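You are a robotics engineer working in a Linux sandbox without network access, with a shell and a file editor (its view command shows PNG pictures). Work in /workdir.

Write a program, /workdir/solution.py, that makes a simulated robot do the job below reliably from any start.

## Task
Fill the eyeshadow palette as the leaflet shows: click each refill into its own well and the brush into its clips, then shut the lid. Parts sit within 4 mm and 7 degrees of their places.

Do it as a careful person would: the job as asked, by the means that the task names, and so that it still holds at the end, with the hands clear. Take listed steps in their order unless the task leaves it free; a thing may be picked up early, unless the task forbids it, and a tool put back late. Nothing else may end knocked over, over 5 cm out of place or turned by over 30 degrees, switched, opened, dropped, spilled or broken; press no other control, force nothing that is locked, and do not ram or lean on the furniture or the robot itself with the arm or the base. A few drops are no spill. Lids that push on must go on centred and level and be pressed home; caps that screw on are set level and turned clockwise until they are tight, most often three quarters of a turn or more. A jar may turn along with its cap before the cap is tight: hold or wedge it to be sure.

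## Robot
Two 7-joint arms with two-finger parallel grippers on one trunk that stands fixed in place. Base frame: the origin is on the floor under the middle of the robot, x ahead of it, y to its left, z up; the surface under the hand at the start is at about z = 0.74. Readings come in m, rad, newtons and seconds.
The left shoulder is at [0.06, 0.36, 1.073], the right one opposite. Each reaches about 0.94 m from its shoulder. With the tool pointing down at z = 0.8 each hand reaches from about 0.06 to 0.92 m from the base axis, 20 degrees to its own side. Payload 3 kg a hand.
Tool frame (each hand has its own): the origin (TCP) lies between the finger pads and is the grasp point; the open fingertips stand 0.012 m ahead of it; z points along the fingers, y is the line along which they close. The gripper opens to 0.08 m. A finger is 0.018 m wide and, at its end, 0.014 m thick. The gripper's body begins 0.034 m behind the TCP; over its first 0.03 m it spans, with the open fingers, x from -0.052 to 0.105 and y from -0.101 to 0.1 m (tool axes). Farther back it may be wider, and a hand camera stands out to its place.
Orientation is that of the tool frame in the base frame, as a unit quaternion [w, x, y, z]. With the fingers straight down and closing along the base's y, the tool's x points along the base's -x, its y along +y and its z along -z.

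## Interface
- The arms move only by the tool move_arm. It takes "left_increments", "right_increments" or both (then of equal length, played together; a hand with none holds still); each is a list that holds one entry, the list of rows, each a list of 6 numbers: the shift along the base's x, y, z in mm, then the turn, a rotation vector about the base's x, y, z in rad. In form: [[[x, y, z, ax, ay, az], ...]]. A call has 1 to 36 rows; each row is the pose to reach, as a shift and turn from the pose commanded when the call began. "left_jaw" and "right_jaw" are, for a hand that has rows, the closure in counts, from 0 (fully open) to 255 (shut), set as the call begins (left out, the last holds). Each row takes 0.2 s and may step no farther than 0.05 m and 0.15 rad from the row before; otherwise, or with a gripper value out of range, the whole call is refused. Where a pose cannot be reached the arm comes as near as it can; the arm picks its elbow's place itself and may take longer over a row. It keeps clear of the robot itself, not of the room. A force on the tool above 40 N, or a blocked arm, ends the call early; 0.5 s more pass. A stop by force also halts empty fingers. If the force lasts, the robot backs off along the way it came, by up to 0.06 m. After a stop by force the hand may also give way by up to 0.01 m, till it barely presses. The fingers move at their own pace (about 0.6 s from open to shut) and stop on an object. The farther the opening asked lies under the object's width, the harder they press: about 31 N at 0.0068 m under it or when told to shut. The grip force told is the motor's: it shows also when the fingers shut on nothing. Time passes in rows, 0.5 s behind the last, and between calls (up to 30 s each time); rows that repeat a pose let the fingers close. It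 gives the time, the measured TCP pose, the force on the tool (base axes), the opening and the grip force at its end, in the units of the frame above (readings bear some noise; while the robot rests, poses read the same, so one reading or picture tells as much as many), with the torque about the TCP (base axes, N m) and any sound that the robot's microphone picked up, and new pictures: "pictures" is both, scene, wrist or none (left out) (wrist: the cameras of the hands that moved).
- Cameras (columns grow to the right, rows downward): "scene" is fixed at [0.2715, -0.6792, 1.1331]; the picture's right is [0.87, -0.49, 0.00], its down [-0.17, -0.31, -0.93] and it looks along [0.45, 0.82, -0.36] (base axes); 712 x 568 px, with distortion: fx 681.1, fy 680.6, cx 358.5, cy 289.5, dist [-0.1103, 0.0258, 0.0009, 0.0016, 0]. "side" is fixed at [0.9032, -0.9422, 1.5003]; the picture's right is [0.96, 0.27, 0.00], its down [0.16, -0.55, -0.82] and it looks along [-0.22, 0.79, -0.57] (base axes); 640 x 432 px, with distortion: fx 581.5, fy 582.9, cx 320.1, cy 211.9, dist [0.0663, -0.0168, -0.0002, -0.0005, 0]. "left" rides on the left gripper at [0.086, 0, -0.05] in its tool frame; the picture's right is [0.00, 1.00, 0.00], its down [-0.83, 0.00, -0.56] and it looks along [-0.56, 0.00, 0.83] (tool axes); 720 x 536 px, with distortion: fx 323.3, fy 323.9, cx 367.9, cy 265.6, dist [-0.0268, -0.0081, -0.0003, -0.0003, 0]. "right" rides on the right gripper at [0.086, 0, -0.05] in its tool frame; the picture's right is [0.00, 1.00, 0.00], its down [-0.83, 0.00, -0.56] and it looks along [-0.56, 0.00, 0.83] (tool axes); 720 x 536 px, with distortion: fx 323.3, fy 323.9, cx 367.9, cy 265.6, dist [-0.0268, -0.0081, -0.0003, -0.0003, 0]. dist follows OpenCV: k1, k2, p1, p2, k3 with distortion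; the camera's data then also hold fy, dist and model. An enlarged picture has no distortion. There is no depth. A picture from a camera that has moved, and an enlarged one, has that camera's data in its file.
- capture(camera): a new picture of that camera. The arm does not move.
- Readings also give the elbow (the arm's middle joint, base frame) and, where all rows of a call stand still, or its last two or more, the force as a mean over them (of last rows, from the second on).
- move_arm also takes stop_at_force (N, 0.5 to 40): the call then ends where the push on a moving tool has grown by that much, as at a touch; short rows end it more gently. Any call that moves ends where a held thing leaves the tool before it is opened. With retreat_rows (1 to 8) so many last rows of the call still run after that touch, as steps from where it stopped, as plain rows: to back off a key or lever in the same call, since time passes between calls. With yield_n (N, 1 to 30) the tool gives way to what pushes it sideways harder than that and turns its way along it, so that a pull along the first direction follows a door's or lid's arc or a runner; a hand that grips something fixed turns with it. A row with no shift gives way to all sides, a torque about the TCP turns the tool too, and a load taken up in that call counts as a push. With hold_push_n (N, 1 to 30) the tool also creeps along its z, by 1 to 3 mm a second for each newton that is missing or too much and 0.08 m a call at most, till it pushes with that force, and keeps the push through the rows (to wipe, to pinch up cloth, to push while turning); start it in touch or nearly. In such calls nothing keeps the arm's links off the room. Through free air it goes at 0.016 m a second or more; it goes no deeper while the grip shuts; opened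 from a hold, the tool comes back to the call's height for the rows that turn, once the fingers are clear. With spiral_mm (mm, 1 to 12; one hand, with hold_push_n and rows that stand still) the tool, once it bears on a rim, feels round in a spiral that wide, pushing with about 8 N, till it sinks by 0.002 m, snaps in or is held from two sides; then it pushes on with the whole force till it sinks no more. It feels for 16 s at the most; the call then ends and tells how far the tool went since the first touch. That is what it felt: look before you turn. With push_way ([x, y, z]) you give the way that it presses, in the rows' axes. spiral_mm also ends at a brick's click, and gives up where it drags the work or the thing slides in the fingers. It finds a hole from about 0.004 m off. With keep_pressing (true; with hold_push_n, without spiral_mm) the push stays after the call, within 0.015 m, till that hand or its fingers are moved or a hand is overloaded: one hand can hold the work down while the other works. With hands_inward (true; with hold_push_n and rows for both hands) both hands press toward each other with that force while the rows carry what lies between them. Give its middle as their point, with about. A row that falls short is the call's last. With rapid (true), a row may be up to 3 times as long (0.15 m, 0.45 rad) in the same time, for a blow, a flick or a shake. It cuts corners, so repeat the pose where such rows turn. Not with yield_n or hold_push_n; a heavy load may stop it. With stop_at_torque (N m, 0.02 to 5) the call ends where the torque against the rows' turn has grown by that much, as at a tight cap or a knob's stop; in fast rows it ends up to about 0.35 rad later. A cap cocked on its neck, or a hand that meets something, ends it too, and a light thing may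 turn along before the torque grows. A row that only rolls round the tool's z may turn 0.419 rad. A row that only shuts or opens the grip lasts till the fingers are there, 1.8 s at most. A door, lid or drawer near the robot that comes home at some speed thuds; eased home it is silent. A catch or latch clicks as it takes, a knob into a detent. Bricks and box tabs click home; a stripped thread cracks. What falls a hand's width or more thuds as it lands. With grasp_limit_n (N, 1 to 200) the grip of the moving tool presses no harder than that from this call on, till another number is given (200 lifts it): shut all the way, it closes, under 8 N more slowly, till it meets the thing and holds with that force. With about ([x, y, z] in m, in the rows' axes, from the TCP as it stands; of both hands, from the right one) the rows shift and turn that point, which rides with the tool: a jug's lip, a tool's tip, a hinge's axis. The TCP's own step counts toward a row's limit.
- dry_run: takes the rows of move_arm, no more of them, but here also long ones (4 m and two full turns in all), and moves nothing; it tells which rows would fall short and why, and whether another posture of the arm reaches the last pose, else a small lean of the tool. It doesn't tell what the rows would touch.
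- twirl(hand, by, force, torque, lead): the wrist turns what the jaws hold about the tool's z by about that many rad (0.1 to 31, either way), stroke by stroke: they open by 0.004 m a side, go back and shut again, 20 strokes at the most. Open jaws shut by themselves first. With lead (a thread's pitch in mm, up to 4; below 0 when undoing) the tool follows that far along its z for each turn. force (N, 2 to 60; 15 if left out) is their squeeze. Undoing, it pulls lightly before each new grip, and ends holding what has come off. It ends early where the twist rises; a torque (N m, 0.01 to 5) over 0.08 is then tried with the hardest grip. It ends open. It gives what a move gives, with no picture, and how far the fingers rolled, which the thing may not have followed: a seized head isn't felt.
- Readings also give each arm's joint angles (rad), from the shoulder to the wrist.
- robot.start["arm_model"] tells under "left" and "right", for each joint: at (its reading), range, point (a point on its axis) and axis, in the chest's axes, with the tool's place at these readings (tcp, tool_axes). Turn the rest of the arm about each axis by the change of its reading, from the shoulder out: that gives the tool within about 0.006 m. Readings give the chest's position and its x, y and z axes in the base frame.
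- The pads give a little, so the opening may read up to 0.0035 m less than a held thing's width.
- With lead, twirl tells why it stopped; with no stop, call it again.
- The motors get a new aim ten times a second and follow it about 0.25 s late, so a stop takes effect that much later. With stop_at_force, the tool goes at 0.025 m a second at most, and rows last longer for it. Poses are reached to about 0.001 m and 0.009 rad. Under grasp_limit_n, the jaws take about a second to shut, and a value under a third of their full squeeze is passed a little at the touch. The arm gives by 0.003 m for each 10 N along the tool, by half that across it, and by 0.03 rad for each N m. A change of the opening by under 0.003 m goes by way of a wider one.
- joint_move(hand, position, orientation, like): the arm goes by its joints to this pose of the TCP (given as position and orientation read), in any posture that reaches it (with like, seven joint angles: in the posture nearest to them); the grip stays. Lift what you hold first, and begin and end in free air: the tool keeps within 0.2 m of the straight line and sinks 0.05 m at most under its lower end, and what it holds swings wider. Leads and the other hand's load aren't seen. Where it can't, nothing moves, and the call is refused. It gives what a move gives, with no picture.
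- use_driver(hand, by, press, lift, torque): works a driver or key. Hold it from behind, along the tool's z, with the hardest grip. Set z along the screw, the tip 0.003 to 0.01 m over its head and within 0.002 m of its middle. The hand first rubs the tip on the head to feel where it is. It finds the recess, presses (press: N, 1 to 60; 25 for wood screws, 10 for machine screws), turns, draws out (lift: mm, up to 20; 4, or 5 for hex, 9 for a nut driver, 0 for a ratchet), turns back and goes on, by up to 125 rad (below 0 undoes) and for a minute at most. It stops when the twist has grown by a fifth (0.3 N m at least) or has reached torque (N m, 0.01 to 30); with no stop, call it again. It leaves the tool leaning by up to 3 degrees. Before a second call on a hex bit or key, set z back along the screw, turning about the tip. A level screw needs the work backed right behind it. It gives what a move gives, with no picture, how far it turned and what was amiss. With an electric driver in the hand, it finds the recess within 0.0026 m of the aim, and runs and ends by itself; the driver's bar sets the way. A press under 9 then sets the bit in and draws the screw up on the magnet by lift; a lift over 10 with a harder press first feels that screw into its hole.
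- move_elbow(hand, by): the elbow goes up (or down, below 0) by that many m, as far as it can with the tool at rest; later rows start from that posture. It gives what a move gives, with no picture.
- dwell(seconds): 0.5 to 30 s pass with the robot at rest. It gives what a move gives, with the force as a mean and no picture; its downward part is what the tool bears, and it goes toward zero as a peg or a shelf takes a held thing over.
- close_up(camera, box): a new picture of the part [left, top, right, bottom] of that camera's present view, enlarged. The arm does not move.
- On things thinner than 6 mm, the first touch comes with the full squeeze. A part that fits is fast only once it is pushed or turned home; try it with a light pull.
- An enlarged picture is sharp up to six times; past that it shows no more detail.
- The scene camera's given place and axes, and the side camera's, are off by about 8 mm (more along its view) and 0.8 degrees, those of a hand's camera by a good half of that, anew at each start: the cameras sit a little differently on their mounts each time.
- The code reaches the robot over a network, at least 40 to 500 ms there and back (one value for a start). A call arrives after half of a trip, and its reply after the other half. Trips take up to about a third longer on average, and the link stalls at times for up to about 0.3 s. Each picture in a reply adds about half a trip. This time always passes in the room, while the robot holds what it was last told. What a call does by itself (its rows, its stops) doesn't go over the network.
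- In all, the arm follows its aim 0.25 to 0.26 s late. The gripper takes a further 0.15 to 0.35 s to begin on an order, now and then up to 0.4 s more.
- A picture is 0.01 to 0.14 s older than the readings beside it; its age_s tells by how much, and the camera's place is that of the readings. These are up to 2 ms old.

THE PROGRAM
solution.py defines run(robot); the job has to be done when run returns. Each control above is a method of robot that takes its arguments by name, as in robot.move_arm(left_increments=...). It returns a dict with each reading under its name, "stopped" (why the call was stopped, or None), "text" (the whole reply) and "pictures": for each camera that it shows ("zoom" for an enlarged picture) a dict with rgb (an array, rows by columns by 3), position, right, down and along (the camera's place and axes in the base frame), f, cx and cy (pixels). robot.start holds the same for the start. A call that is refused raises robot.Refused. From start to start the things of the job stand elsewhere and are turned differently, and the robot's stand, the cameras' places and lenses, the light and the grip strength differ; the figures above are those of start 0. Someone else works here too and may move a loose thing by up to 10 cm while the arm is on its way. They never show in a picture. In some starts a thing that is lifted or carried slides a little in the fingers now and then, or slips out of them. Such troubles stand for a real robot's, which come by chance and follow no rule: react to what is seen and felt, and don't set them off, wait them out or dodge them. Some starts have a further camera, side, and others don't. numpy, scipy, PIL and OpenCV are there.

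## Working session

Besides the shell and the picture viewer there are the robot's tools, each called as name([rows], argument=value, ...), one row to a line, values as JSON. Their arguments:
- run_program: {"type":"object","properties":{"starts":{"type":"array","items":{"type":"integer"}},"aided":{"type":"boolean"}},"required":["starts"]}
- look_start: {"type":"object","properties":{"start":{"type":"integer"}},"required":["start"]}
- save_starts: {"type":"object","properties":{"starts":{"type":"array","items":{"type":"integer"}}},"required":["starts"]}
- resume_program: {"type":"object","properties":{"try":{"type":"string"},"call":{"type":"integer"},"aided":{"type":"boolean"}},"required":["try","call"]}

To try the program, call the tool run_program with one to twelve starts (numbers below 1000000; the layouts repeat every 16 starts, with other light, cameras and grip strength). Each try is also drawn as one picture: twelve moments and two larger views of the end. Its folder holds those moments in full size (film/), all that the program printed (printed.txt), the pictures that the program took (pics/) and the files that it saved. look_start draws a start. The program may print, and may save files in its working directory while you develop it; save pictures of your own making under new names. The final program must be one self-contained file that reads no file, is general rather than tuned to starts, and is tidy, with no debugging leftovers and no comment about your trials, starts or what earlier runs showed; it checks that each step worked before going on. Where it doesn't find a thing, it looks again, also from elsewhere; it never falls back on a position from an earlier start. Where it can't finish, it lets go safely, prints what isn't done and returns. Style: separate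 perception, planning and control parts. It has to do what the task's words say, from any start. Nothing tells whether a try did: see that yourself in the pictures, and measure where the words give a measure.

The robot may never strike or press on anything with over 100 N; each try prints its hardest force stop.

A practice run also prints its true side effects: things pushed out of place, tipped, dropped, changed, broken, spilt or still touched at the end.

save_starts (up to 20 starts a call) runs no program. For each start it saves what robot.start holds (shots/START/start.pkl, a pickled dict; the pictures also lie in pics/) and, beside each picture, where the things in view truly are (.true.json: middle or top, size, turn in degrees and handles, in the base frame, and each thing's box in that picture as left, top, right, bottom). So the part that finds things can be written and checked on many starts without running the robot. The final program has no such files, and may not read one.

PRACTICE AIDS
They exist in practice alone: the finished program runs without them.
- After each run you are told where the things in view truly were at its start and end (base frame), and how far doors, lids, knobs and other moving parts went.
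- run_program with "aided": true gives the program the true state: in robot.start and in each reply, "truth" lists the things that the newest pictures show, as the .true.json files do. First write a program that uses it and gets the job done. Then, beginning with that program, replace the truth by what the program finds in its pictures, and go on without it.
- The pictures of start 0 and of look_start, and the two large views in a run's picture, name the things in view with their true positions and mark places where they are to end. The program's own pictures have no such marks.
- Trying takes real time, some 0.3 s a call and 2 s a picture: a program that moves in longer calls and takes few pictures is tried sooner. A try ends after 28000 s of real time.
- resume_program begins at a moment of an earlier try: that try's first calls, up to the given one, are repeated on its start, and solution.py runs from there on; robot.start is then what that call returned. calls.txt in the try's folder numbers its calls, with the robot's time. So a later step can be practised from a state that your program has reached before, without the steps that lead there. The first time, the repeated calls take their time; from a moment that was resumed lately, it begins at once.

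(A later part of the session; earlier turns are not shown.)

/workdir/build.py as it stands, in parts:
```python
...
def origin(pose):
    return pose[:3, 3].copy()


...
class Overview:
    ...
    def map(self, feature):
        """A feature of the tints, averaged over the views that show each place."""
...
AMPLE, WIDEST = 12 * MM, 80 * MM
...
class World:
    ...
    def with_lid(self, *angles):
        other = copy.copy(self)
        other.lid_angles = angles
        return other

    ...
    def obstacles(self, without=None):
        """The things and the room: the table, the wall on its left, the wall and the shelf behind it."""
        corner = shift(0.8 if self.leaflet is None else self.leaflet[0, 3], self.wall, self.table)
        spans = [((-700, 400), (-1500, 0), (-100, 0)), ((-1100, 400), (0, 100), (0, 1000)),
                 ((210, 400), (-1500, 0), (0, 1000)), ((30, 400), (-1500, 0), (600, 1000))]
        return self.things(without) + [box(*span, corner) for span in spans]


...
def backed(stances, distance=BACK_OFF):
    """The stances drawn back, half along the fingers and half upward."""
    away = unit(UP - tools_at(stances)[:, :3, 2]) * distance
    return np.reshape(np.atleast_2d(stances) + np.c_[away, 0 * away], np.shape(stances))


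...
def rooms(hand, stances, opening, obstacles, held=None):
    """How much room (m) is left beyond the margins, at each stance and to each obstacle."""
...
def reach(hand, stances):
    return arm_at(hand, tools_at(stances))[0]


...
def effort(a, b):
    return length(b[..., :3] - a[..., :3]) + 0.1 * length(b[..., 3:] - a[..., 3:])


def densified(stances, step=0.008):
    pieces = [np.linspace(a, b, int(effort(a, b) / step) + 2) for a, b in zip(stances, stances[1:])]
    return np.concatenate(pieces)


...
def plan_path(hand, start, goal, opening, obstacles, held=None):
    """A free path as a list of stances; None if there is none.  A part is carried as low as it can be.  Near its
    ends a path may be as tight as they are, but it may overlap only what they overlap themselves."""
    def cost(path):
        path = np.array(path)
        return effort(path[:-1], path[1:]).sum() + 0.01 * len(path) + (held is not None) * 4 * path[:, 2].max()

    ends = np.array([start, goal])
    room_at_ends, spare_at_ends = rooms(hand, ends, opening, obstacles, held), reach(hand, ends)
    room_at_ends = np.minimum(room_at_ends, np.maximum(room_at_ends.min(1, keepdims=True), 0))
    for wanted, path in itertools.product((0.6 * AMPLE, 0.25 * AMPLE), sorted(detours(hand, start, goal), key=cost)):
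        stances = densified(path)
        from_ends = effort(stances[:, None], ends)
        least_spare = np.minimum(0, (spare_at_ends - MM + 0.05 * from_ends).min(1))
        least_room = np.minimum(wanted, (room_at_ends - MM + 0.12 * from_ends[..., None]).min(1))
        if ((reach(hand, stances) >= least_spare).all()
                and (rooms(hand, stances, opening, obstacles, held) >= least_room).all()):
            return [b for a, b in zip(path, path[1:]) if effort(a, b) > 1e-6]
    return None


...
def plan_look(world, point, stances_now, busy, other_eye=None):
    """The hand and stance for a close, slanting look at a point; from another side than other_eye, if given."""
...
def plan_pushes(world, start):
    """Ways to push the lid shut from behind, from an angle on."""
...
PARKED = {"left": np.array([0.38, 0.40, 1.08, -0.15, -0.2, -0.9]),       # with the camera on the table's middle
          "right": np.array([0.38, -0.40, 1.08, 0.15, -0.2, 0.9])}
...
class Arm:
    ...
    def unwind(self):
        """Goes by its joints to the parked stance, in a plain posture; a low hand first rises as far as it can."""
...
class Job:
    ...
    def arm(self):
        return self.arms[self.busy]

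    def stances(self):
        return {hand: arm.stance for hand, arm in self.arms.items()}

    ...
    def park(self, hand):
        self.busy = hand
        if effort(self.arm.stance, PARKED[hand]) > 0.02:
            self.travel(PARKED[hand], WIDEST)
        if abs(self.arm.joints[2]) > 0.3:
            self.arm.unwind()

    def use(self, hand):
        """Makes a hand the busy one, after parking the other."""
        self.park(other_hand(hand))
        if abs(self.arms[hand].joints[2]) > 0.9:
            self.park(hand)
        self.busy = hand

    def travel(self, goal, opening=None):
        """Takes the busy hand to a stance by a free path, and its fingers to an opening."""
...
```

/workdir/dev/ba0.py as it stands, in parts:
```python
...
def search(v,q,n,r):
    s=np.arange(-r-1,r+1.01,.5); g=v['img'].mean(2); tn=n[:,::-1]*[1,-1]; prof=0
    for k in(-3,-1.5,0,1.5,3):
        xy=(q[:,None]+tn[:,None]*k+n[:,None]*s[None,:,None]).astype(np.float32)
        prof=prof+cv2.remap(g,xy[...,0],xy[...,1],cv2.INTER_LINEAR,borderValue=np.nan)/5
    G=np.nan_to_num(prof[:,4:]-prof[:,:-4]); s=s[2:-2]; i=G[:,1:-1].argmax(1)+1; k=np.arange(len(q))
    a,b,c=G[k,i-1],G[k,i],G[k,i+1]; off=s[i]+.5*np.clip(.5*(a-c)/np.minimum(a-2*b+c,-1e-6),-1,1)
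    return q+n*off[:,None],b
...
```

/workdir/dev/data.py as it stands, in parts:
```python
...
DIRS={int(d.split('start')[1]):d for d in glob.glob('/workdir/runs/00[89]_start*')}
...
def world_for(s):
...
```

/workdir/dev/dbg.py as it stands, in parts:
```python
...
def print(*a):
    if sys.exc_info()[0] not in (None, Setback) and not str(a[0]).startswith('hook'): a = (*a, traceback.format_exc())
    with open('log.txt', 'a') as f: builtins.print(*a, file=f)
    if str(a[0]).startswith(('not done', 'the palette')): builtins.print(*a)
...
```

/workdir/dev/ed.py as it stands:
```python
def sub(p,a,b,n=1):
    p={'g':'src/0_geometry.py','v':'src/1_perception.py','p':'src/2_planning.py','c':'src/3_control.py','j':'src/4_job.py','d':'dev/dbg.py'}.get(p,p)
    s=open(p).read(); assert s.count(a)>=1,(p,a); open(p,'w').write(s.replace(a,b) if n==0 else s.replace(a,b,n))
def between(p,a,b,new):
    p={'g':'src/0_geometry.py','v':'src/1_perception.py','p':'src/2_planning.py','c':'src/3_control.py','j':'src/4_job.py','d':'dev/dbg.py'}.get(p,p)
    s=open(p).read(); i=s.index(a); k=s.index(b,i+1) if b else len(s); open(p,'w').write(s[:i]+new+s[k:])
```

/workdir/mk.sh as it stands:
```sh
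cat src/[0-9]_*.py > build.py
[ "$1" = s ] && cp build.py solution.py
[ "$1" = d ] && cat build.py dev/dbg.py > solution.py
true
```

```bash
cd /workdir; sed -n '46,56p;76,86p' runs/037_start100/log.txt | cut -c1-170; echo ======; sed -n '28,56p' runs/037_start97/log.txt | grep -v aim | cut -c1-170; echo =====; grep -H "twist " runs/037*/log.txt | cut -c10-140 | awk '{gsub(/\[ +/,"["); print}' | grep -v "0.38" | head -40
```

```text
done: putting in the cream
 pick 135 teal right grip[ 0.  0. 10.] p-0.0 [ 0.73 -0.29  0.76 -0.   -0.01  0.53] 0.2
  watch 138 192 0.75 False
  unload False [-0.01] 0.0
  held w 0.031 [ 731.8 -294.3  754.3] tilt 0.3 yaw 31
   call 145 move_arm None ['heard: thud']
setback: the teal slipped out of the fingers
 examine 147 teal 1 [ 731.8 -293.3  753.7] tilt 0.4 yaw 31 
 pick 147 teal right grip[ 0.  0. 10.] p-0.0 [ 0.73 -0.29  0.76  0.   -0.01  0.53] 0.8
  watch 149 192 0.76 False
  unload False [0.14] 0.0
done: putting in the brown
 pick 195 orange left grip[ 0.   0.  14.8] p-0.0 [ 0.52  0.31  0.76 -0.   -0.01  0.46] 0.4
  watch 197 197 0.66 False
  unload False [0.27] 0.1
setback: the fingers missed the orange
 examine 205 orange 1 [574.6 278.1 746.4] tilt 0.3 yaw 116 
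 pick 205 orange left grip[ 0.   0.  14.8] p-0.0 [0.57 0.28 0.76 0.   0.   0.46] 0.4
  watch 207 197 0.65 False
  unload False [0.15] 0.2
  held w 0.0309 [573.6 278.4 746.7] tilt 0.3 yaw 116
  aim 215 grip[ 0.6  0.2 14. ] p-1.6 miss [-1.05  0.09 19.31] [-0.   1.3  0.2] drop 6.3
======
  press True 0.7755 [0.3, -0.7, 0.1]
done: putting in the purple
 pick 80 pink right grip[ 0.   0.  14.8] p-0.0 [ 0.75 -0.15  0.77 -0.    0.    0.74] 0.48
   twist 81 arm left [ 0.3  -0.96 -0.49  2.83 -0.28  1.02 -0.81] [0.38 0.4  1.08] [-0.14  0.46  1.31]
  watch 84 202 0.87 False
  unload False [0.06] 0.1
setback: the fingers missed the pink
 examine 92 pink 1 [ 749.  -153.3  754.3] tilt 0.4 yaw 42 
 pick 92 pink right grip[ 1.3  0.  16.7] p-16.0 [ 0.75 -0.16  0.77  0.19 -0.21  0.73] 0.87
  watch 94 202 0.87 False
  unload False [-0.23] -0.9
  held w 0.031 [ 748.6 -153.6  754.8] tilt 0.1 yaw 42
  unload True [1.88, 0] 0.3
  before press [ 1.12 -0.26  1.29] 0.1
   call 116 move_arm stopped in row 6 (right hand): F; the commanded  ['heard: snap']
  press True 0.7756 [-0.3, -0.1, 0.4]
done: putting in the pink
 pick 117 cream right grip[ 0.   0.  14.8] p-0.0 [ 0.49  0.05  0.76 -0.   -0.   -0.15] 0.39
  watch 119 78 0.73 False
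  unload False [-0.12] -0.2
setback: the fingers missed the cream
 examine 130 cream 1 [470.7 132.1 745.6] tilt 4.0 yaw -100 
 pick 130 cream right grip[ 0.   0.  14.8] p-0.0 [ 0.47  0.13  0.76 -0.07  0.02 -0.18] 0.42
  watch 133 0 0.0 False
  unload False [0.24] 0.1
  held w 0.0309 [470.7 133.3 745.8] tilt 0.2 yaw -101
=====
start100/log.txt:   twist 14 arm left [0.34  0.51  0.11  2.15 -0.28  0.09  0.22] [0.62 0.07 0.85] [0.27 0.28 1.3 ]
start101/log.txt:   twist 13 arm right [0.36  0.5   0.07  2.21 -0.29  0.03  0.23] [0.61 -0.08  0.84] [0.27 -0.27  1.31]
start101/log.txt:   twist 238 arm left [-1.48 -0.62  1.86  2.52 -0.5  -0.27 -1.13] [0.57 0.14 0.92] [0.12 0.15 1.31]
start101/log.txt:   twist 239 elbow left [-1.81 -0.44  2.49  2.41  1.11 -0.33 -2.66] [0.57 0.14 0.92] [0.16 0.18 1.33]
start101/log.txt:   twist 240 arm left [-1.56 -1.33  2.16  1.9   0.87 -0.13 -2.55] [0.67 0.02 0.84] [0.13 0.04 1.1 ]
start101/log.txt:   twist 241 elbow left [-1.65 -1.2   1.98  1.83 -1.23 -0.07 -0.65] [0.67 0.02 0.84] [0.16 0.06 1.15]
start101/log.txt:   twist 243 arm left [-1.74 -1.19  2.02  1.75 -1.21 -0.06 -0.72] [0.7  0.02 0.84] [0.18 0.07 1.16]
start101/log.txt:   twist 246 arm left [-1.65 -1.31  2.09  1.9   0.21 -0.15 -1.97] [0.7  0.02 0.84] [0.15 0.05 1.12]
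start101/log.txt:   twist 247 arm left [-1.65 -1.31  2.09  1.9   0.21 -0.15 -1.98] [0.7  0.02 0.84] [0.15 0.05 1.12]
start101/log.txt:   twist 248 arm left [-1.58 -1.28  2.09  1.98  0.21 -0.15 -1.96] [0.67 0.02 0.84] [0.13 0.04 1.13]
start101/log.txt:   twist 249 arm left [-1.55 -0.53  2.08  2.55  0.24 -0.26 -1.81] [0.57 0.14 0.92] [0.13 0.16 1.33]
start101/log.txt:   twist 250 elbow left [-1.81 -0.44  2.48  2.42  1.08 -0.32 -2.63] [0.58 0.14 0.92] [0.15 0.18 1.33]
start101/log.txt:   twist 251 arm left [-0.7  -0.7   1.09  2.77  1.18  0.5  -2.19] [0.48 0.27 1.  ] [-0.03  0.19  1.34]
start102/log.txt:   twist 14 arm left [0.21  0.08  0.22  2.68 -0.15 -0.01  0.11] [0.5  0.14 0.9 ] [0.16 0.32 1.38]
start102/log.txt:   twist 31 arm right [0.53  0.25  0.1   2.4  -0.15  0.09  0.11] [0.51 -0.01  0.9 ] [0.19 -0.27  1.36]
start102/log.txt:   twist 215 arm left [0.9   1.02 -0.5   1.33  0.54  0.91 -0.59] [0.69 -0.02  0.79] [0.28 0.14 1.18]
start103/log.txt:   twist 15 arm left [0.24  0.08  0.16  2.68 -0.17 -0.03  0.13] [0.5  0.15 0.9 ] [0.17 0.32 1.38]
start103/log.txt:   twist 134 arm left [0.21  1.05  0.7   1.35 -0.97  2.02 -0.24] [0.56 0.1  0.84] [0.35 0.24 1.17]
start104/log.txt:   twist 15 arm left [0.24  0.2   0.14  2.53 -0.25  0.02  0.19] [0.54 0.14 0.89] [0.2  0.31 1.37]
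start104/log.txt:   twist 168 arm left [1.05  0.84 -0.79  2.01 -0.85 -0.13 -1.49] [0.68 0.12 0.82] [0.25 0.15 1.24]
start104/log.txt:   twist 186 arm right [0.46  0.6   0.81  1.43 -0.61  1.11  0.47] [0.43 0.28 1.08] [0.23 -0.2   1.3 ]
start104/log.txt:   twist 212 arm right [0.27  1.2   0.61  1.03 -0.65  1.08 -2.55] [0.69 0.08 0.79] [0.36 -0.23  1.12]
start88/log.txt:   twist 14 arm left [0.24  0.19  0.13  2.52 -0.2   0.03  0.16] [0.55 0.15 0.9 ] [0.19 0.32 1.37]
start88/log.txt:   twist 192 arm left [1.04  0.83 -0.79  2.   -0.91 -0.11 -1.44] [0.68 0.12 0.82] [0.25 0.15 1.24]
start88/log.txt:   twist 194 arm left [0.73  0.76 -0.46  1.85 -1.59  0.09 -0.93] [0.68 0.12 0.8 ] [0.28 0.21 1.25]
start88/log.txt:   twist 232 arm right [0.23  1.22  0.68  1.04 -0.73  1.09 -2.53] [0.69 0.08 0.79] [0.36 -0.24  1.12]
start96/log.txt:   twist 13 arm right [0.32  0.14  0.15  2.61 -0.26 -0.    0.2 ] [0.5  -0.11  0.9 ] [0.17 -0.31  1.38]
start96/log.txt:   twist 16 arm right [0.12  1.15  0.46  0.85 -0.24  1.45 -1.2 ] [0.74 -0.08  0.85] [0.37 -0.29  1.13]
start96/log.txt:   twist 29 arm left [0.61  0.36  0.    2.35  0.03  0.03 -0.03] [0.54 0.02 0.87] [0.21 0.25 1.34]
start96/log.txt:   twist 70 arm left [0.05  0.81  0.6   1.81 -0.46  0.73 -1.64] [0.57 -0.02  0.79] [0.34 0.3  1.24]
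start96/log.txt:   twist 196 arm left [-0.01  1.03  0.5   1.31 -0.54  0.92 -1.71] [0.76 0.11 0.79] [0.37 0.32 1.17]
start97/log.txt:   twist 13 arm right [0.39  0.44  0.08  2.27 -0.35  0.04  0.28] [0.58 -0.06  0.85] [0.25 -0.28  1.32]
start97/log.txt:   twist 28 arm left [0.63  0.49 -0.03  2.18  0.08  0.08 -0.06] [0.59 0.01 0.85] [0.24 0.23 1.32]
start97/log.txt:   twist 58 arm left [0.56  0.51 -0.26  2.45  0.09 -0.17  0.18] [0.58 0.22 0.79] [0.26 0.26 1.31]
start97/log.txt:   twist 61 arm left [0.55  0.56 -0.24  2.43  0.09 -0.21  0.18] [0.58 0.22 0.78] [0.27 0.25 1.3 ]
start97/log.txt:   twist 62 arm left [0.52  0.62 -0.21  2.4   0.08 -0.25  0.19] [0.59 0.22 0.76] [0.29 0.25 1.28]
start97/log.txt:   twist 63 arm left [0.52  0.62 -0.21  2.4   0.08 -0.25  0.19] [0.59 0.22 0.76] [0.29 0.25 1.28]
start97/log.txt:   twist 64 arm left [0.5   0.61 -0.2   2.4   0.08 -0.25  0.19] [0.59 0.22 0.76] [0.29 0.26 1.29]
start97/log.txt:   twist 65 arm left [0.55  0.51 -0.24  2.46  0.09 -0.2   0.18] [0.58 0.22 0.8 ] [0.26 0.26 1.31]
start97/log.txt:   twist 259 arm left [1.4   1.16 -1.18  1.9  -1.06 -0.36 -1.01] [0.67 0.04 0.85] [0.19 0.07 1.17]
```

```bash
cd /workdir; python3 - <<'E'
import glob,re,numpy as np
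for f in sorted(glob.glob('runs/02[5-9]*/log.txt')+glob.glob('runs/03*/log.txt')):
    t=open(f).read(); m=re.search(r'calib .* yaw -?\d+ ([\d.]+)',t); wall=m and m.group(1)
    for l in t.split('\n'):
        if l.startswith('   twist'):
            v=[np.array(x.split(),float) for x in re.findall(r'\[([^\]]*)\]',l)]
            if abs(v[2][1])>(.5 if 'left' in l else .58) or v[2][2]<1.05: print(f[5:16],wall,l.strip()[:130])
E
sed -n 360,720p src/1_perception.py | grep -n -A22 "^def find_wall"
```

```text
026_start71 0.67 twist 61 arm right [ 0.75 -1.27 -0.83  2.79 -0.75  1.27 -0.42] [ 0.38 -0.4   1.08] [-0.11 -0.6   1.22]
028_start75 0.68 twist 30 arm left [ 0.62 -1.14 -0.75  2.79 -0.61  1.16 -0.53] [0.38 0.4  1.08] [-0.12  0.56  1.26]
032_start87 0.68 twist 65 arm right [ 0.79 -1.29 -0.85  2.77 -0.78  1.3  -0.39] [ 0.38 -0.4   1.08] [-0.1  -0.61  1.21]
032_start87 0.68 twist 147 arm left [-2.43  1.23  2.33  2.78 -0.71  1.25 -0.46] [0.38 0.4  1.08] [-0.11  0.59  1.24]
321:def find_wall(overview):
322-    """The y at which the table ends against the wall on the left, or else up to which it is seen."""
323-    x, y = np.meshgrid(np.arange(0.45, 0.6, 0.004), np.arange(NEAREST_WALL - 0.02, 0.9, 0.002))
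324-    points = np.dstack([x, y, np.full_like(x, overview.table)])
325-    profile = np.ma.masked_invalid([warmth(view.tints_at(points)) for view in overview.views]).mean((0, 2))
326-    steps = (profile[:-6] - profile[6:]).filled(0)
327-    if steps.max() > 0.2:
328-        return y[steps.argmax() + 3, 0]
329-    return y[profile.filled(0) > 0.3].max(initial=NEAREST_WALL)
330-
331-
332-def find_boards(overview):
333-    """The boxes of the grey boards, and of the cradles that stand on one of them."""
334-    image = overview.map(lambda tints: likeness(tints, "mat"))
335-
336-    def mat(x, y, wider=0):
337-        return within(x, y, *MAT_HALF / MM + wider)
338-
339-    def score_at(yaw):
340-        around = mean_under(image, lambda x, y: mat(x, y, 10) & ~mat(x, y), yaw, 0.135)
341-        return mean_under(image, mat, yaw, 0.135) - around
342-
343-    def edges_at(view, pose):
```

```bash
cd /workdir; grep -h " calib" runs/02[68]*/log.txt | awk '{for(i=1;i<=NF;i++) if($i=="yaw") printf "%s ", $(i+2)}'; echo; cat > /tmp/e3.py <<'E'
import sys; sys.path.insert(0,'/workdir/dev')
from ed import *
between('j','    def park(self, hand):','    def use(self, hand):','''    def park(self, hand):
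        """Takes a hand out of the way.  The last stretch is left to the joints if they can do it: in a straight
        line so near the shoulder the elbow may swing out toward the wall."""
        self.busy = hand
        if effort(self.arm.stance, PARKED[hand]) > 0.02:
            self.travel(PARKED[hand] + np.r_[0.14, 0, 0, 0, 0, 0], WIDEST)
            try:
                self.arm.unwind()
            except Setback:
                self.travel(PARKED[hand])

''')
E
python3 /tmp/e3.py; sh mk.sh d
cat > /tmp/t22.py <<'E'
import sys; sys.path.insert(0,'/workdir/dev')
from data import *
def one(s):
    rng=np.random.default_rng(s); w=world_for(s); w.wall=.6; w.loose={}; w.seated=list(S.PARTS); out=[]
    for start in (S.LID_OPEN,S.LID_RAISED):
      w.lid_angles=[start]
      for st in S.plan_pushes(w,start)[:2]:
        for k in (0,5,15,22,30,38,44):
            u=w.with_lid(*np.linspace(0,S.LID_OPEN,10)); a=st.stances[k]; h=st.hand; obs=u.obstacles()
            true=w.with_lid(np.linspace(start+6*S.DEG,0,45)[k] if k>1 else start).obstacles()
            if a[2]<.785: a=S.backed(a)
            if S.rooms(h,a,.08,obs).min()<0: a=S.backed(a,.02)
            hand,look=S.plan_look(u,S.origin(w.case),{**S.PARKED,h:a},h)
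            goal=look if hand==h else S.PARKED[h]+[.14,0,0,0,0,0]
            p=S.plan_path(h,a,goal,.08,obs)
            out.append((s,round(start,1),k,None if p is None else round(1000*S.rooms(h,S.densified([a]+p),.08,true).min())))
    return out
if __name__=='__main__':
    from multiprocessing import Pool
    R=sum(Pool(2).map(one,sorted(DIRS)),[]); print(len(R),'none',[r[:3] for r in R if r[3] is None]); print('tight',[r for r in R if r[3] is not None and r[3]<-2])
E
OMP_NUM_THREADS=1 timeout 560 python3 /tmp/t22.py
```

```text
0.59 0.63 0.61 0.76 0.63 0.58 0.68 0.67 0.68 0.63 0.58 0.68 0.76 0.59 0.67 0.69 
392 none [(29, 1.5, 30), (29, 1.5, 38), (31, 1.5, 30), (31, 1.5, 38)]
tight []
```

```bash
cd /workdir; cat > /tmp/t23.py <<'E'
import sys; sys.path.insert(0,'/workdir/dev')
from data import *
for s in (29,31):
    w=world_for(s); w.wall=.6; w.loose={}; w.seated=list(S.PARTS); w.lid_angles=[S.LID_RAISED]
    for st in S.plan_pushes(w,S.LID_RAISED)[:2]:
        for k in (30,38):
            u=w.with_lid(*np.linspace(0,S.LID_OPEN,10)); a=st.stances[k]; h=st.hand; obs=u.obstacles()
            if a[2]<.785: a=S.backed(a)
            if S.rooms(h,a,.08,obs).min()<0: a=S.backed(a,.02)
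            hand,look=S.plan_look(u,S.origin(w.case),{**S.PARKED,h:a},h)
            goal=look if hand==h else S.PARKED[h]+[.14,0,0,0,0,0]
            p=S.plan_path(h,a,goal,.08,obs)
            if p is None:
                print(s,k,h,hand,a,goal,S.reach(h,np.array([a,goal])))
                print((S.rooms(h,np.array([a+[0,0,z,0,0,0] for z in (0,.01,.02,.04,.06,.08)]),.08,obs)[:,:13]*1000).round())
E
python3 /tmp/t23.py
```

```text
29 30 right right [ 0.684 -0.017  0.859  0.     0.    -0.105] [ 0.581 -0.036  0.944 -0.002 -0.1   -0.022] [0.084 0.132]
[[ 14.  14.  14.  14.  14.  14.  14.  -0. -14.   0.  14.  14.  14.]
 [ 14.  14.  14.  14.  14.  14.  14.   5. -16.   0.  14.  14.  14.]
 [ 14.  14.  14.  14.  14.  14.  14.  11.  -6.  10.  14.  14.  14.]
 [ 14.  14.  14.  14.  14.  14.  14.  14.  13.  13.  14.  14.  14.]
 [ 14.  14.  14.  14.  14.  14.  14.  14.  14.  14.  14.  14.  14.]
 [ 14.  14.  14.  14.  14.  14.  14.  14.  14.  14.  14.  14.  14.]]
29 38 right right [ 0.686  0.001  0.829  0.     0.    -0.105] [ 0.581 -0.036  0.944 -0.002 -0.1   -0.022] [0.072 0.132]
[[ 14.  14.  14.  14.  14.   9. -11. -19. -16. -18.   7.  14.  14.]
 [ 14.  14.  14.  14.  14.  14.  -4. -15. -10.  -8.   9.  14.  14.]
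 [ 14.  14.  14.  14.  14.  14.   4. -21. -10.   2.  10.  14.  14.]
 [ 14.  14.  14.  14.  14.  14.  14.  -8.   3.  14.  14.  14.  14.]
 [ 14.  14.  14.  14.  14.  14.  14.  12.   9.  14.  14.  14.  14.]
 [ 14.  14.  14.  14.  14.  14.  14.  14.  14.  14.  14.  14.  14.]]
31 30 left left [ 0.713  0.065  0.859  0.     0.    -2.827] [ 0.781  0.153  0.944 -0.067  0.074 -2.402] [0.08 0.03]
[[ 14.  14.  14.  14.  14.  14.  14.  -0. -14.   0.  14.  14.  14.]
 [ 14.  14.  14.  14.  14.  14.  14.   5. -16.   0.  14.  14.  14.]
 [ 14.  14.  14.  14.  14.  14.  14.  11.  -6.  10.  14.  14.  14.]
 [ 14.  14.  14.  14.  14.  14.  14.  14.  13.  13.  14.  14.  14.]
 [ 14.  14.  14.  14.  14.  14.  14.  14.  14.  14.  14.  14.  14.]
 [ 14.  14.  14.  14.  14.  14.  14.  14.  14.  14.  14.  14.  14.]]
31 38 left left [ 0.718  0.047  0.829  0.     0.    -2.827] [ 0.781  0.153  0.944 -0.067  0.074 -2.402] [0.066 0.03 ]
[[ 14.  14.  14.  14.  14.   9. -11. -19. -16. -18.   7.  14.  14.]
 [ 14.  14.  14.  14.  14.  14.  -4. -15. -10.  -8.   9.  14.  14.]
 [ 14.  14.  14.  14.  14.  14.   4. -21. -10.   2.  10.  14.  14.]
 [ 14.  14.  14.  14.  14.  14.  14.  -8.   3.  14.  14.  14.  14.]
 [ 14.  14.  14.  14.  14.  14.  14.  12.   9.  14.  14.  14.  14.]
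 [ 14.  14.  14.  14.  14.  14.  14.  14.  14.  14.  14.  14.  14.]]
```

```bash
cd /workdir; cat > /tmp/e4.py <<'E'
import sys; sys.path.insert(0,'/workdir/dev')
from ed import *
sub('p','''    room_at_ends = np.minimum(room_at_ends, np.maximum(room_at_ends.min(1, keepdims=True), 0))
''','''    room_at_ends = np.minimum(1.5 * room_at_ends, np.maximum(room_at_ends.min(1, keepdims=True), 0))
''')
E
python3 /tmp/e4.py; sh mk.sh d; export OMP_NUM_THREADS=1; timeout 280 python3 /tmp/t22.py; timeout 290 python3 /tmp/t21.py; awk 'length>120' src/*.py
```

```text
392 none []
tight []
1600 none old/new 0 0 deep old/new 2 0 time 0.08201545372605323 0.09602903679013253 1.269951581954956
```

run_program(starts=[105,106,107,108,109,110,111,112,117,119])

```text
start 105: the program ran to its end; ended at 555 s after 290 calls; force stops 0; side effects: none; picture: runs/038_start105/film.png
truly, at the start (base frame, m): palette case middle [0.708, 0.015, 0.751], turned -91.0 degrees; cream eyeshadow refill middle [0.594, -0.147, 0.747], turned -134.0 degrees; pink eyeshadow refill middle [0.511, -0.13, 0.747], turned 79.0 degrees; purple eyeshadow refill middle [0.706, 0.333, 0.756], turned 156.0 degrees; orange eyeshadow refill middle [0.759, 0.145, 0.752], turned -48.0 degrees; brown eyeshadow refill middle [0.597, 0.084, 0.747], turned -10.0 degrees; teal eyeshadow refill middle [0.697, -0.167, 0.756], turned 11.0 degrees; eyeshadow brush middle [0.74, -0.294, 0.754], turned 98.0 degrees; brush board middle [0.737, -0.263, 0.75], turned -92.0 degrees; refill board middle [0.704, 0.258, 0.744], turned -112.0 degrees; palette lid middle [0.816, 0.013, 0.797], turned to 125.0 degrees (shut 0.0, open 125.0)
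truly, at the end (base frame, m): palette case middle [0.708, 0.015, 0.751], turned -91.0 degrees; cream eyeshadow refill middle [0.742, 0.059, 0.756], turned -91.0 degrees; pink eyeshadow refill middle [0.741, 0.015, 0.756], turned 89.0 degrees; purple eyeshadow refill middle [0.74, -0.029, 0.756], turned 179.0 degrees; orange eyeshadow refill middle [0.694, 0.06, 0.756], turned -2.0 degrees; brown eyeshadow refill middle [0.693, 0.016, 0.756], turned -1.0 degrees; teal eyeshadow refill middle [0.692, -0.028, 0.756], turned -1.0 degrees; eyeshadow brush middle [0.663, 0.016, 0.761], turned 88.0 degrees; brush board middle [0.737, -0.263, 0.75], turned -92.0 degrees; refill board middle [0.704, 0.258, 0.744], turned -112.0 degrees; palette lid middle [0.707, 0.015, 0.767], turned to -0.0 degrees (shut 0.0, open 125.0)
truly, parts that move: palette lid turns from 0 (shut) to 125 (open) degrees: 125 at the start, -0 to 125 on the way, -0 at the end
the palette is filled and shut

start 106: the program ran to its end; ended at 550 s after 290 calls; force stops 0; side effects: none; picture: runs/038_start106/film.png
truly, at the start (base frame, m): palette case middle [0.63, -0.009, 0.751], turned -88.0 degrees; cream eyeshadow refill middle [0.601, 0.294, 0.747], turned -93.0 degrees; pink eyeshadow refill middle [0.575, -0.255, 0.747], turned 125.0 degrees; purple eyeshadow refill middle [0.592, 0.2, 0.752], turned 71.0 degrees; orange eyeshadow refill middle [0.767, 0.294, 0.755], turned -169.0 degrees; brown eyeshadow refill middle [0.704, 0.323, 0.752], turned -41.0 degrees; teal eyeshadow refill middle [0.768, -0.191, 0.747], turned 100.0 degrees; eyeshadow brush middle [0.679, -0.116, 0.745], turned -178.0 degrees; brush board middle [0.673, -0.265, 0.75],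 turned -90.0 degrees; refill board middle [0.685, 0.209, 0.744], turned -104.0 degrees; palette lid middle [0.738, -0.006, 0.797], turned to 125.0 degrees (shut 0.0, open 125.0); palette leaflet middle [0.902, -0.065, 0.873], turned -89.0 degrees
truly, at the end (base frame, m): palette case middle [0.689, -0.001, 0.751], turned -96.0 degrees; cream eyeshadow refill middle [0.726, 0.04, 0.756], turned -96.0 degrees; pink eyeshadow refill middle [0.722, -0.004, 0.756], turned 84.0 degrees; purple eyeshadow refill middle [0.717, -0.048, 0.756], turned 84.0 degrees; orange eyeshadow refill middle [0.679, 0.045, 0.756], turned 174.0 degrees; brown eyeshadow refill middle [0.674, 0.001, 0.756], turned -6.0 degrees; teal eyeshadow refill middle [0.67, -0.043, 0.756], turned 84.0 degrees; eyeshadow brush middle [0.644, 0.004, 0.761], turned -96.0 degrees; brush board middle [0.673, -0.265, 0.75], turned -90.0 degrees; refill board middle [0.685, 0.209, 0.744], turned -105.0 degrees; palette lid middle [0.689, -0.001, 0.767], turned to -0.0 degrees (shut 0.0, open 125.0); palette leaflet middle [0.902, -0.065, 0.873], turned -89.0 degrees
truly, parts that move: palette lid turns from 0 (shut) to 125 (open) degrees: 125 at the start, -0 to 125 on the way, -0 at the end
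the palette is filled and shut

start 107: the program ran to its end; ended at 471 s after 254 calls; force stops 0; side effects: none; picture: runs/038_start107/film.png
truly, at the start (base frame, m): palette case middle [0.547, 0.043, 0.751], turned 168.0 degrees; cream eyeshadow refill middle [0.73, 0.17, 0.747], turned -100.0 degrees; pink eyeshadow refill middle [0.668, 0.093, 0.747], turned -121.0 degrees; purple eyeshadow refill middle [0.715, 0.391, 0.756], turned -166.0 degrees; orange eyeshadow refill middle [0.656, 0.229, 0.756], turned 87.0 degrees; brown eyeshadow refill middle [0.489, 0.231, 0.747], turned -10.0 degrees; teal eyeshadow refill middle [0.606, -0.256, 0.754], turned 129.0 degrees; eyeshadow brush middle [0.74, -0.036, 0.746], turned 161.0 degrees; refill board middle [0.688, 0.319, 0.744], turned -86.0 degrees; brush board middle [0.687, -0.208, 0.75], turned -89.0 degrees; palette lid middle [0.525, -0.062, 0.797], turned to 125.0 degrees (shut 0.0, open 125.0); palette leaflet middle [0.897, 0.029, 0.873], turned -86.0 degrees
truly, at the end (base frame, m): palette case middle [0.547, 0.043, 0.751], turned 168.0 degrees; cream eyeshadow refill middle [0.584, 0.002, 0.756], turned 168.0 degrees; pink eyeshadow refill middle [0.541, 0.011, 0.756], turned -102.0 degrees; purple eyeshadow refill middle [0.497, 0.02, 0.756], turned 168.0 degrees; orange eyeshadow refill middle [0.594, 0.049, 0.756], turned 78.0 degrees; brown eyeshadow refill middle [0.55, 0.058, 0.756], turned -12.0 degrees; teal eyeshadow refill middle [0.507, 0.067, 0.756], turned 168.0 degrees; eyeshadow brush middle [0.557, 0.087, 0.761], turned 168.0 degrees; refill board middle [0.688, 0.319, 0.744], turned -86.0 degrees; palette lid middle [0.547, 0.043, 0.767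], turned to -0.0 degrees (shut 0.0, open 125.0); brush board middle [0.687, -0.208, 0.75], turned -89.0 degrees; palette leaflet middle [0.897, 0.029, 0.873], turned -86.0 degrees
truly, parts that move: palette lid turns from 0 (shut) to 125 (open) degrees: 125 at the start, -0 to 125 on the way, -0 at the end
the palette is filled and shut

start 108: the program ran to its end; ended at 525 s after 258 calls; force stops 0; side effects: none; picture: runs/038_start108/film.png
truly, at the start (base frame, m): palette case middle [0.628, 0.199, 0.751], turned -159.0 degrees; cream eyeshadow refill middle [0.698, 0.367, 0.756], turned 124.0 degrees; pink eyeshadow refill middle [0.646, -0.088, 0.756], turned -139.0 degrees; purple eyeshadow refill middle [0.778, 0.487, 0.752], turned -82.0 degrees; orange eyeshadow refill middle [0.563, 0.073, 0.747], turned -75.0 degrees; brown eyeshadow refill middle [0.482, 0.332, 0.747], turned 72.0 degrees; teal eyeshadow refill middle [0.736, -0.096, 0.756], turned 65.0 degrees; eyeshadow brush middle [0.548, -0.149, 0.748], turned 34.0 degrees; palette lid middle [0.666, 0.098, 0.797], turned to 125.0 degrees (shut 0.0, open 125.0); brush board middle [0.662, -0.081, 0.75], turned -71.0 degrees; refill board middle [0.681, 0.423, 0.744], turned -97.0 degrees
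truly, at the end (base frame, m): palette case middle [0.628, 0.199, 0.751], turned -159.0 degrees; cream eyeshadow refill middle [0.681, 0.184, 0.756], turned 111.0 degrees; pink eyeshadow refill middle [0.639, 0.168, 0.756], turned -158.0 degrees; purple eyeshadow refill middle [0.598, 0.152, 0.756], turned -159.0 degrees; orange eyeshadow refill middle [0.663, 0.229, 0.756], turned 21.0 degrees; brown eyeshadow refill middle [0.622, 0.213, 0.756], turned 112.0 degrees; teal eyeshadow refill middle [0.581, 0.197, 0.756], turned 21.0 degrees; eyeshadow brush middle [0.611, 0.241, 0.761], turned 20.0 degrees; palette lid middle [0.628, 0.199, 0.767], turned to -0.0 degrees (shut 0.0, open 125.0); brush board middle [0.662, -0.081, 0.75], turned -71.0 degrees; refill board middle [0.681, 0.423, 0.744], turned -97.0 degrees
truly, parts that move: palette lid turns from 0 (shut) to 125 (open) degrees: 125 at the start, -0 to 125 on the way, -0 at the end
the palette is filled and shut

start 109: the program ran to its end; ended at 1222 s after 528 calls; force stops 0; side effects: none; picture: runs/038_start109/film.png
truly, at the start (base frame, m): palette case middle [0.682, -0.038, 0.751], turned 174.0 degrees; cream eyeshadow refill middle [0.869, 0.097, 0.747], turned -82.0 degrees; pink eyeshadow refill middle [0.773, -0.248, 0.756], turned -170.0 degrees; purple eyeshadow refill middle [0.688, 0.163, 0.756], turned -68.0 degrees; orange eyeshadow refill middle [0.827, 0.324, 0.747], turned 127.0 degrees; brown eyeshadow refill middle [0.858, 0.036, 0.747], turned 52.0 degrees; teal eyeshadow refill middle [0.848, -0.38, 0.756], turned 45.0 degrees; eyeshadow brush middle [0.877, -0.206, 0.748], turned -125.0 degrees; palette lid middle [0.67, -0.145, 0.797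], turned to 125.0 degrees (shut 0.0, open 125.0); refill board middle [0.721, 0.178, 0.744], turned -90.0 degrees; brush board middle [0.777, -0.305, 0.75], turned -80.0 degrees
truly, at the end (base frame, m): palette case middle [0.682, -0.038, 0.751], turned 174.0 degrees; cream eyeshadow refill middle [0.722, -0.075, 0.756], turned -96.0 degrees; pink eyeshadow refill middle [0.678, -0.071, 0.756], turned 175.0 degrees; purple eyeshadow refill middle [0.635, -0.066, 0.756], turned -97.0 degrees; orange eyeshadow refill middle [0.727, -0.028, 0.756], turned 84.0 degrees; brown eyeshadow refill middle [0.684, -0.023, 0.756], turned 84.0 degrees; teal eyeshadow refill middle [0.64, -0.018, 0.756], turned -7.0 degrees; eyeshadow brush middle [0.687, 0.007, 0.761], turned 174.0 degrees; palette lid middle [0.682, -0.037, 0.767], turned to -0.0 degrees (shut 0.0, open 125.0); refill board middle [0.721, 0.178, 0.744], turned -90.0 degrees; brush board middle [0.777, -0.305, 0.75], turned -80.0 degrees
truly, parts that move: palette lid turns from 0 (shut) to 125 (open) degrees: 125 at the start, -0 to 125 on the way, -0 at the end
the palette is filled and shut

start 110: the program ran to its end; ended at 568 s after 294 calls; force stops 0; side effects: none; picture: runs/038_start110/film.png
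truly, at the start (base frame, m): palette case middle [0.569, 0.096, 0.751], turned 154.0 degrees; cream eyeshadow refill middle [0.569, 0.408, 0.747], turned 117.0 degrees; pink eyeshadow refill middle [0.845, -0.227, 0.747], turned 80.0 degrees; purple eyeshadow refill middle [0.723, 0.074, 0.747], turned -35.0 degrees; orange eyeshadow refill middle [0.751, 0.156, 0.747], turned 81.0 degrees; brown eyeshadow refill middle [0.786, 0.249, 0.747], turned 8.0 degrees; teal eyeshadow refill middle [0.748, -0.221, 0.747], turned 151.0 degrees; eyeshadow brush middle [0.791, 0.072, 0.745], turned -90.0 degrees; refill board middle [0.673, 0.305, 0.744], turned -90.0 degrees; brush board middle [0.611, -0.175, 0.75], turned -83.0 degrees; palette lid middle [0.521, -0.001, 0.797], turned to 125.0 degrees (shut 0.0, open 125.0); palette leaflet middle [0.918, 0.07, 0.873], turned -90.0 degrees
truly, at the end (base frame, m): palette case middle [0.569, 0.096, 0.751], turned 154.0 degrees; cream eyeshadow refill middle [0.593, 0.047, 0.756], turned 154.0 degrees; pink eyeshadow refill middle [0.554, 0.066, 0.756], turned -116.0 degrees; purple eyeshadow refill middle [0.515, 0.086, 0.756], turned -26.0 degrees; orange eyeshadow refill middle [0.615, 0.09, 0.756], turned 64.0 degrees; brown eyeshadow refill middle [0.575, 0.109, 0.756], turned -25.0 degrees; teal eyeshadow refill middle [0.536, 0.129, 0.756], turned 154.0 degrees; eyeshadow brush middle [0.589, 0.136, 0.761], turned -27.0 degrees; refill board middle [0.673, 0.305, 0.744], turned -90.0 degrees; brush board middle [0.611, -0.175, 0.75], turned -83.0 degrees; palette lid middle [0.569, 0.096, 0.767], turned to -0.0 degrees (shut 0.0, open 125.0); palette leaflet middle [0.918, 0.07, 0.873], turned -90.0 degrees
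truly, parts that move: palette lid turns from 0 (shut) to 125 (open) degrees: 125 at the start, -0 to 125 on the way, -0 at the end
the palette is filled and shut

start 111: the program ran to its end; ended at 703 s after 345 calls; force stops 0; side effects: none; picture: runs/038_start111/film.png
truly, at the start (base frame, m): palette case middle [0.706, 0.085, 0.751], turned 18.0 degrees; cream eyeshadow refill middle [0.72, 0.389, 0.756], turned -9.0 degrees; pink eyeshadow refill middle [0.763, -0.17, 0.756], turned -51.0 degrees; purple eyeshadow refill middle [0.627, 0.403, 0.756], turned 123.0 degrees; orange eyeshadow refill middle [0.781, 0.242, 0.747], turned 91.0 degrees; brown eyeshadow refill middle [0.456, 0.356, 0.747], turned 2.0 degrees; teal eyeshadow refill middle [0.564, -0.122, 0.747], turned 159.0 degrees; eyeshadow brush middle [0.668, -0.242, 0.754], turned 148.0 degrees; palette lid middle [0.673, 0.187, 0.797], turned to 125.0 degrees (shut 0.0, open 125.0); refill board middle [0.672, 0.304, 0.744], turned -90.0 degrees; brush board middle [0.713, -0.179, 0.75], turned -86.0 degrees; palette leaflet middle [0.919, 0.114, 0.873], turned -89.0 degrees
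truly, at the end (base frame, m): palette case middle [0.706, 0.085, 0.751], turned 18.0 degrees; cream eyeshadow refill middle [0.654, 0.103, 0.756], turned 18.0 degrees; pink eyeshadow refill middle [0.696, 0.116, 0.756], turned 108.0 degrees; purple eyeshadow refill middle [0.738, 0.13, 0.756], turned 108.0 degrees; orange eyeshadow refill middle [0.668, 0.057, 0.756], turned 108.0 degrees; brown eyeshadow refill middle [0.71, 0.071, 0.756], turned 18.0 degrees; teal eyeshadow refill middle [0.752, 0.084, 0.756], turned -162.0 degrees; eyeshadow brush middle [0.719, 0.042, 0.761], turned -162.0 degrees; refill board middle [0.672, 0.304, 0.744], turned -90.0 degrees; palette lid middle [0.706, 0.085, 0.767], turned to -0.0 degrees (shut 0.0, open 125.0); brush board middle [0.713, -0.179, 0.75], turned -86.0 degrees; palette leaflet middle [0.919, 0.114, 0.873], turned -89.0 degrees
truly, parts that move: palette lid turns from 0 (shut) to 125 (open) degrees: 125 at the start, -0 to 125 on the way, -0 at the end
the palette is filled and shut

start 112: the program ran to its end; ended at 658 s after 335 calls; force stops 0; side effects: none; picture: runs/038_start112/film.png
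truly, at the start (base frame, m): palette case middle [0.621, -0.036, 0.751], turned 126.0 degrees; cream eyeshadow refill middle [0.626, 0.088, 0.747], turned -5.0 degrees; pink eyeshadow refill middle [0.807, -0.014, 0.747], turned 12.0 degrees; purple eyeshadow refill middle [0.782, 0.054, 0.747], turned -84.0 degrees; orange eyeshadow refill middle [0.757, 0.114, 0.747], turned -42.0 degrees; brown eyeshadow refill middle [0.731, 0.217, 0.752], turned -86.0 degrees; teal eyeshadow refill middle [0.745, -0.242, 0.756], turned -48.0 degrees; eyeshadow brush middle [0.673, -0.238, 0.754], turned -46.0 degrees; palette lid middle [0.534, -0.1, 0.797], turned to 125.0 degrees (shut 0.0, open 125.0); brush board middle [0.67, -0.301, 0.75], turned -119.0 degrees; refill board middle [0.637, 0.234, 0.744], turned -119.0 degrees
truly, at the end (base frame, m): palette case middle [0.621, -0.036, 0.751], turned 126.0 degrees; cream eyeshadow refill middle [0.62, -0.091, 0.756], turned 36.0 degrees; pink eyeshadow refill middle [0.594, -0.056, 0.756], turned -144.0 degrees; purple eyeshadow refill middle [0.569, -0.02, 0.756], turned 126.0 degrees; orange eyeshadow refill middle [0.659, -0.063, 0.756], turned -54.0 degrees; brown eyeshadow refill middle [0.633, -0.027, 0.756], turned -54.0 degrees; teal eyeshadow refill middle [0.607, 0.008, 0.756], turned 36.0 degrees; eyeshadow brush middle [0.657, -0.01, 0.761], turned -53.0 degrees; brush board middle [0.67, -0.302, 0.75], turned -119.0 degrees; refill board middle [0.637, 0.234, 0.744], turned -119.0 degrees; palette lid middle [0.621, -0.036, 0.767], turned to -0.0 degrees (shut 0.0, open 125.0)
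truly, parts that move: palette lid turns from 0 (shut) to 125 (open) degrees: 125 at the start, -0 to 125 on the way, -0 at the end
the palette is filled and shut

start 117: the program ran to its end; ended at 612 s after 314 calls; force stops 0; side effects: none; picture: runs/038_start117/film.png
truly, at the start (base frame, m): palette case middle [0.661, -0.056, 0.751], turned -82.0 degrees; cream eyeshadow refill middle [0.695, 0.189, 0.756], turned -74.0 degrees; pink eyeshadow refill middle [0.543, -0.308, 0.747], turned 82.0 degrees; purple eyeshadow refill middle [0.639, 0.072, 0.747], turned -9.0 degrees; orange eyeshadow refill middle [0.684, 0.335, 0.747], turned 109.0 degrees; brown eyeshadow refill middle [0.601, 0.214, 0.747], turned 96.0 degrees; teal eyeshadow refill middle [0.688, -0.399, 0.747], turned -23.0 degrees; eyeshadow brush middle [0.724, -0.286, 0.754], turned 3.0 degrees; brush board middle [0.663, -0.26, 0.75], turned -87.0 degrees; refill board middle [0.695, 0.211, 0.744], turned -87.0 degrees; palette lid middle [0.768, -0.041, 0.797], turned to 125.0 degrees (shut 0.0, open 125.0); palette leaflet middle [0.9, 0.063, 0.873], turned -91.0 degrees
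truly, at the end (base frame, m): palette case middle [0.663, -0.06, 0.751], turned -82.0 degrees; cream eyeshadow refill middle [0.689, -0.011, 0.756], turned -82.0 degrees; pink eyeshadow refill middle [0.696, -0.055, 0.756], turned 98.0 degrees; purple eyeshadow refill middle [0.702, -0.098, 0.756], turned -82.0 degrees; orange eyeshadow refill middle [0.642, -0.018, 0.756], turned 98.0 degrees; brown eyeshadow refill middle [0.648, -0.062, 0.756], turned 98.0 degrees; teal eyeshadow refill middle [0.655, -0.105, 0.756], turned -81.0 degrees; eyeshadow brush middle [0.618, -0.066, 0.761], turned -81.0 degrees; brush board middle [0.663, -0.26, 0.75], turned -87.0 degrees; refill board middle [0.695, 0.211, 0.744], turned -87.0 degrees; palette lid middle [0.663, -0.06, 0.767], turned to -0.0 degrees (shut 0.0, open 125.0); palette leaflet middle [0.9, 0.063, 0.873], turned -91.0 degrees
truly, parts that move: palette lid turns from 0 (shut) to 125 (open) degrees: 125 at the start, -0 to 125 on the way, -0 at the end
the palette is filled and shut

start 119: the program ran to its end; ended at 636 s after 328 calls; force stops 0; side effects: none; picture: runs/038_start119/film.png
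truly, at the start (base frame, m): palette case middle [0.631, 0.095, 0.751], turned 15.0 degrees; cream eyeshadow refill middle [0.539, 0.235, 0.747], turned -56.0 degrees; pink eyeshadow refill middle [0.729, -0.233, 0.747], turned 43.0 degrees; purple eyeshadow refill middle [0.758, 0.177, 0.747], turned 81.0 degrees; orange eyeshadow refill middle [0.654, 0.322, 0.756], turned -109.0 degrees; brown eyeshadow refill middle [0.82, 0.348, 0.747], turned -126.0 degrees; teal eyeshadow refill middle [0.736, -0.036, 0.747], turned -161.0 degrees; eyeshadow brush middle [0.574, -0.211, 0.754], turned -161.0 degrees; palette lid middle [0.603, 0.199, 0.797], turned to 125.0 degrees (shut 0.0, open 125.0); refill board middle [0.675, 0.342, 0.744], turned -90.0 degrees; brush board middle [0.579, -0.139, 0.75], turned -74.0 degrees
truly, at the end (base frame, m): palette case middle [0.629, 0.095, 0.751], turned 15.0 degrees; cream eyeshadow refill middle [0.578, 0.115, 0.756], turned 15.0 degrees; pink eyeshadow refill middle [0.621, 0.127, 0.756], turned 15.0 degrees; purple eyeshadow refill middle [0.663, 0.138, 0.756], turned -165.0 degrees; orange eyeshadow refill middle [0.591, 0.069, 0.756], turned -75.0 degrees; brown eyeshadow refill middle [0.633, 0.08, 0.756], turned -165.0 degrees; teal eyeshadow refill middle [0.676, 0.092, 0.756], turned -75.0 degrees; eyeshadow brush middle [0.641, 0.051, 0.761], turned -165.0 degrees; refill board middle [0.675, 0.342, 0.744], turned -90.0 degrees; palette lid middle [0.629, 0.095, 0.767], turned to -0.0 degrees (shut 0.0, open 125.0); brush board middle [0.579, -0.139, 0.75], turned -74.0 degrees
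truly, parts that move: palette lid turns from 0 (shut) to 125 (open) degrees: 125 at the start, -0 to 125 on the way, -0 at the end
the palette is filled and shut
```

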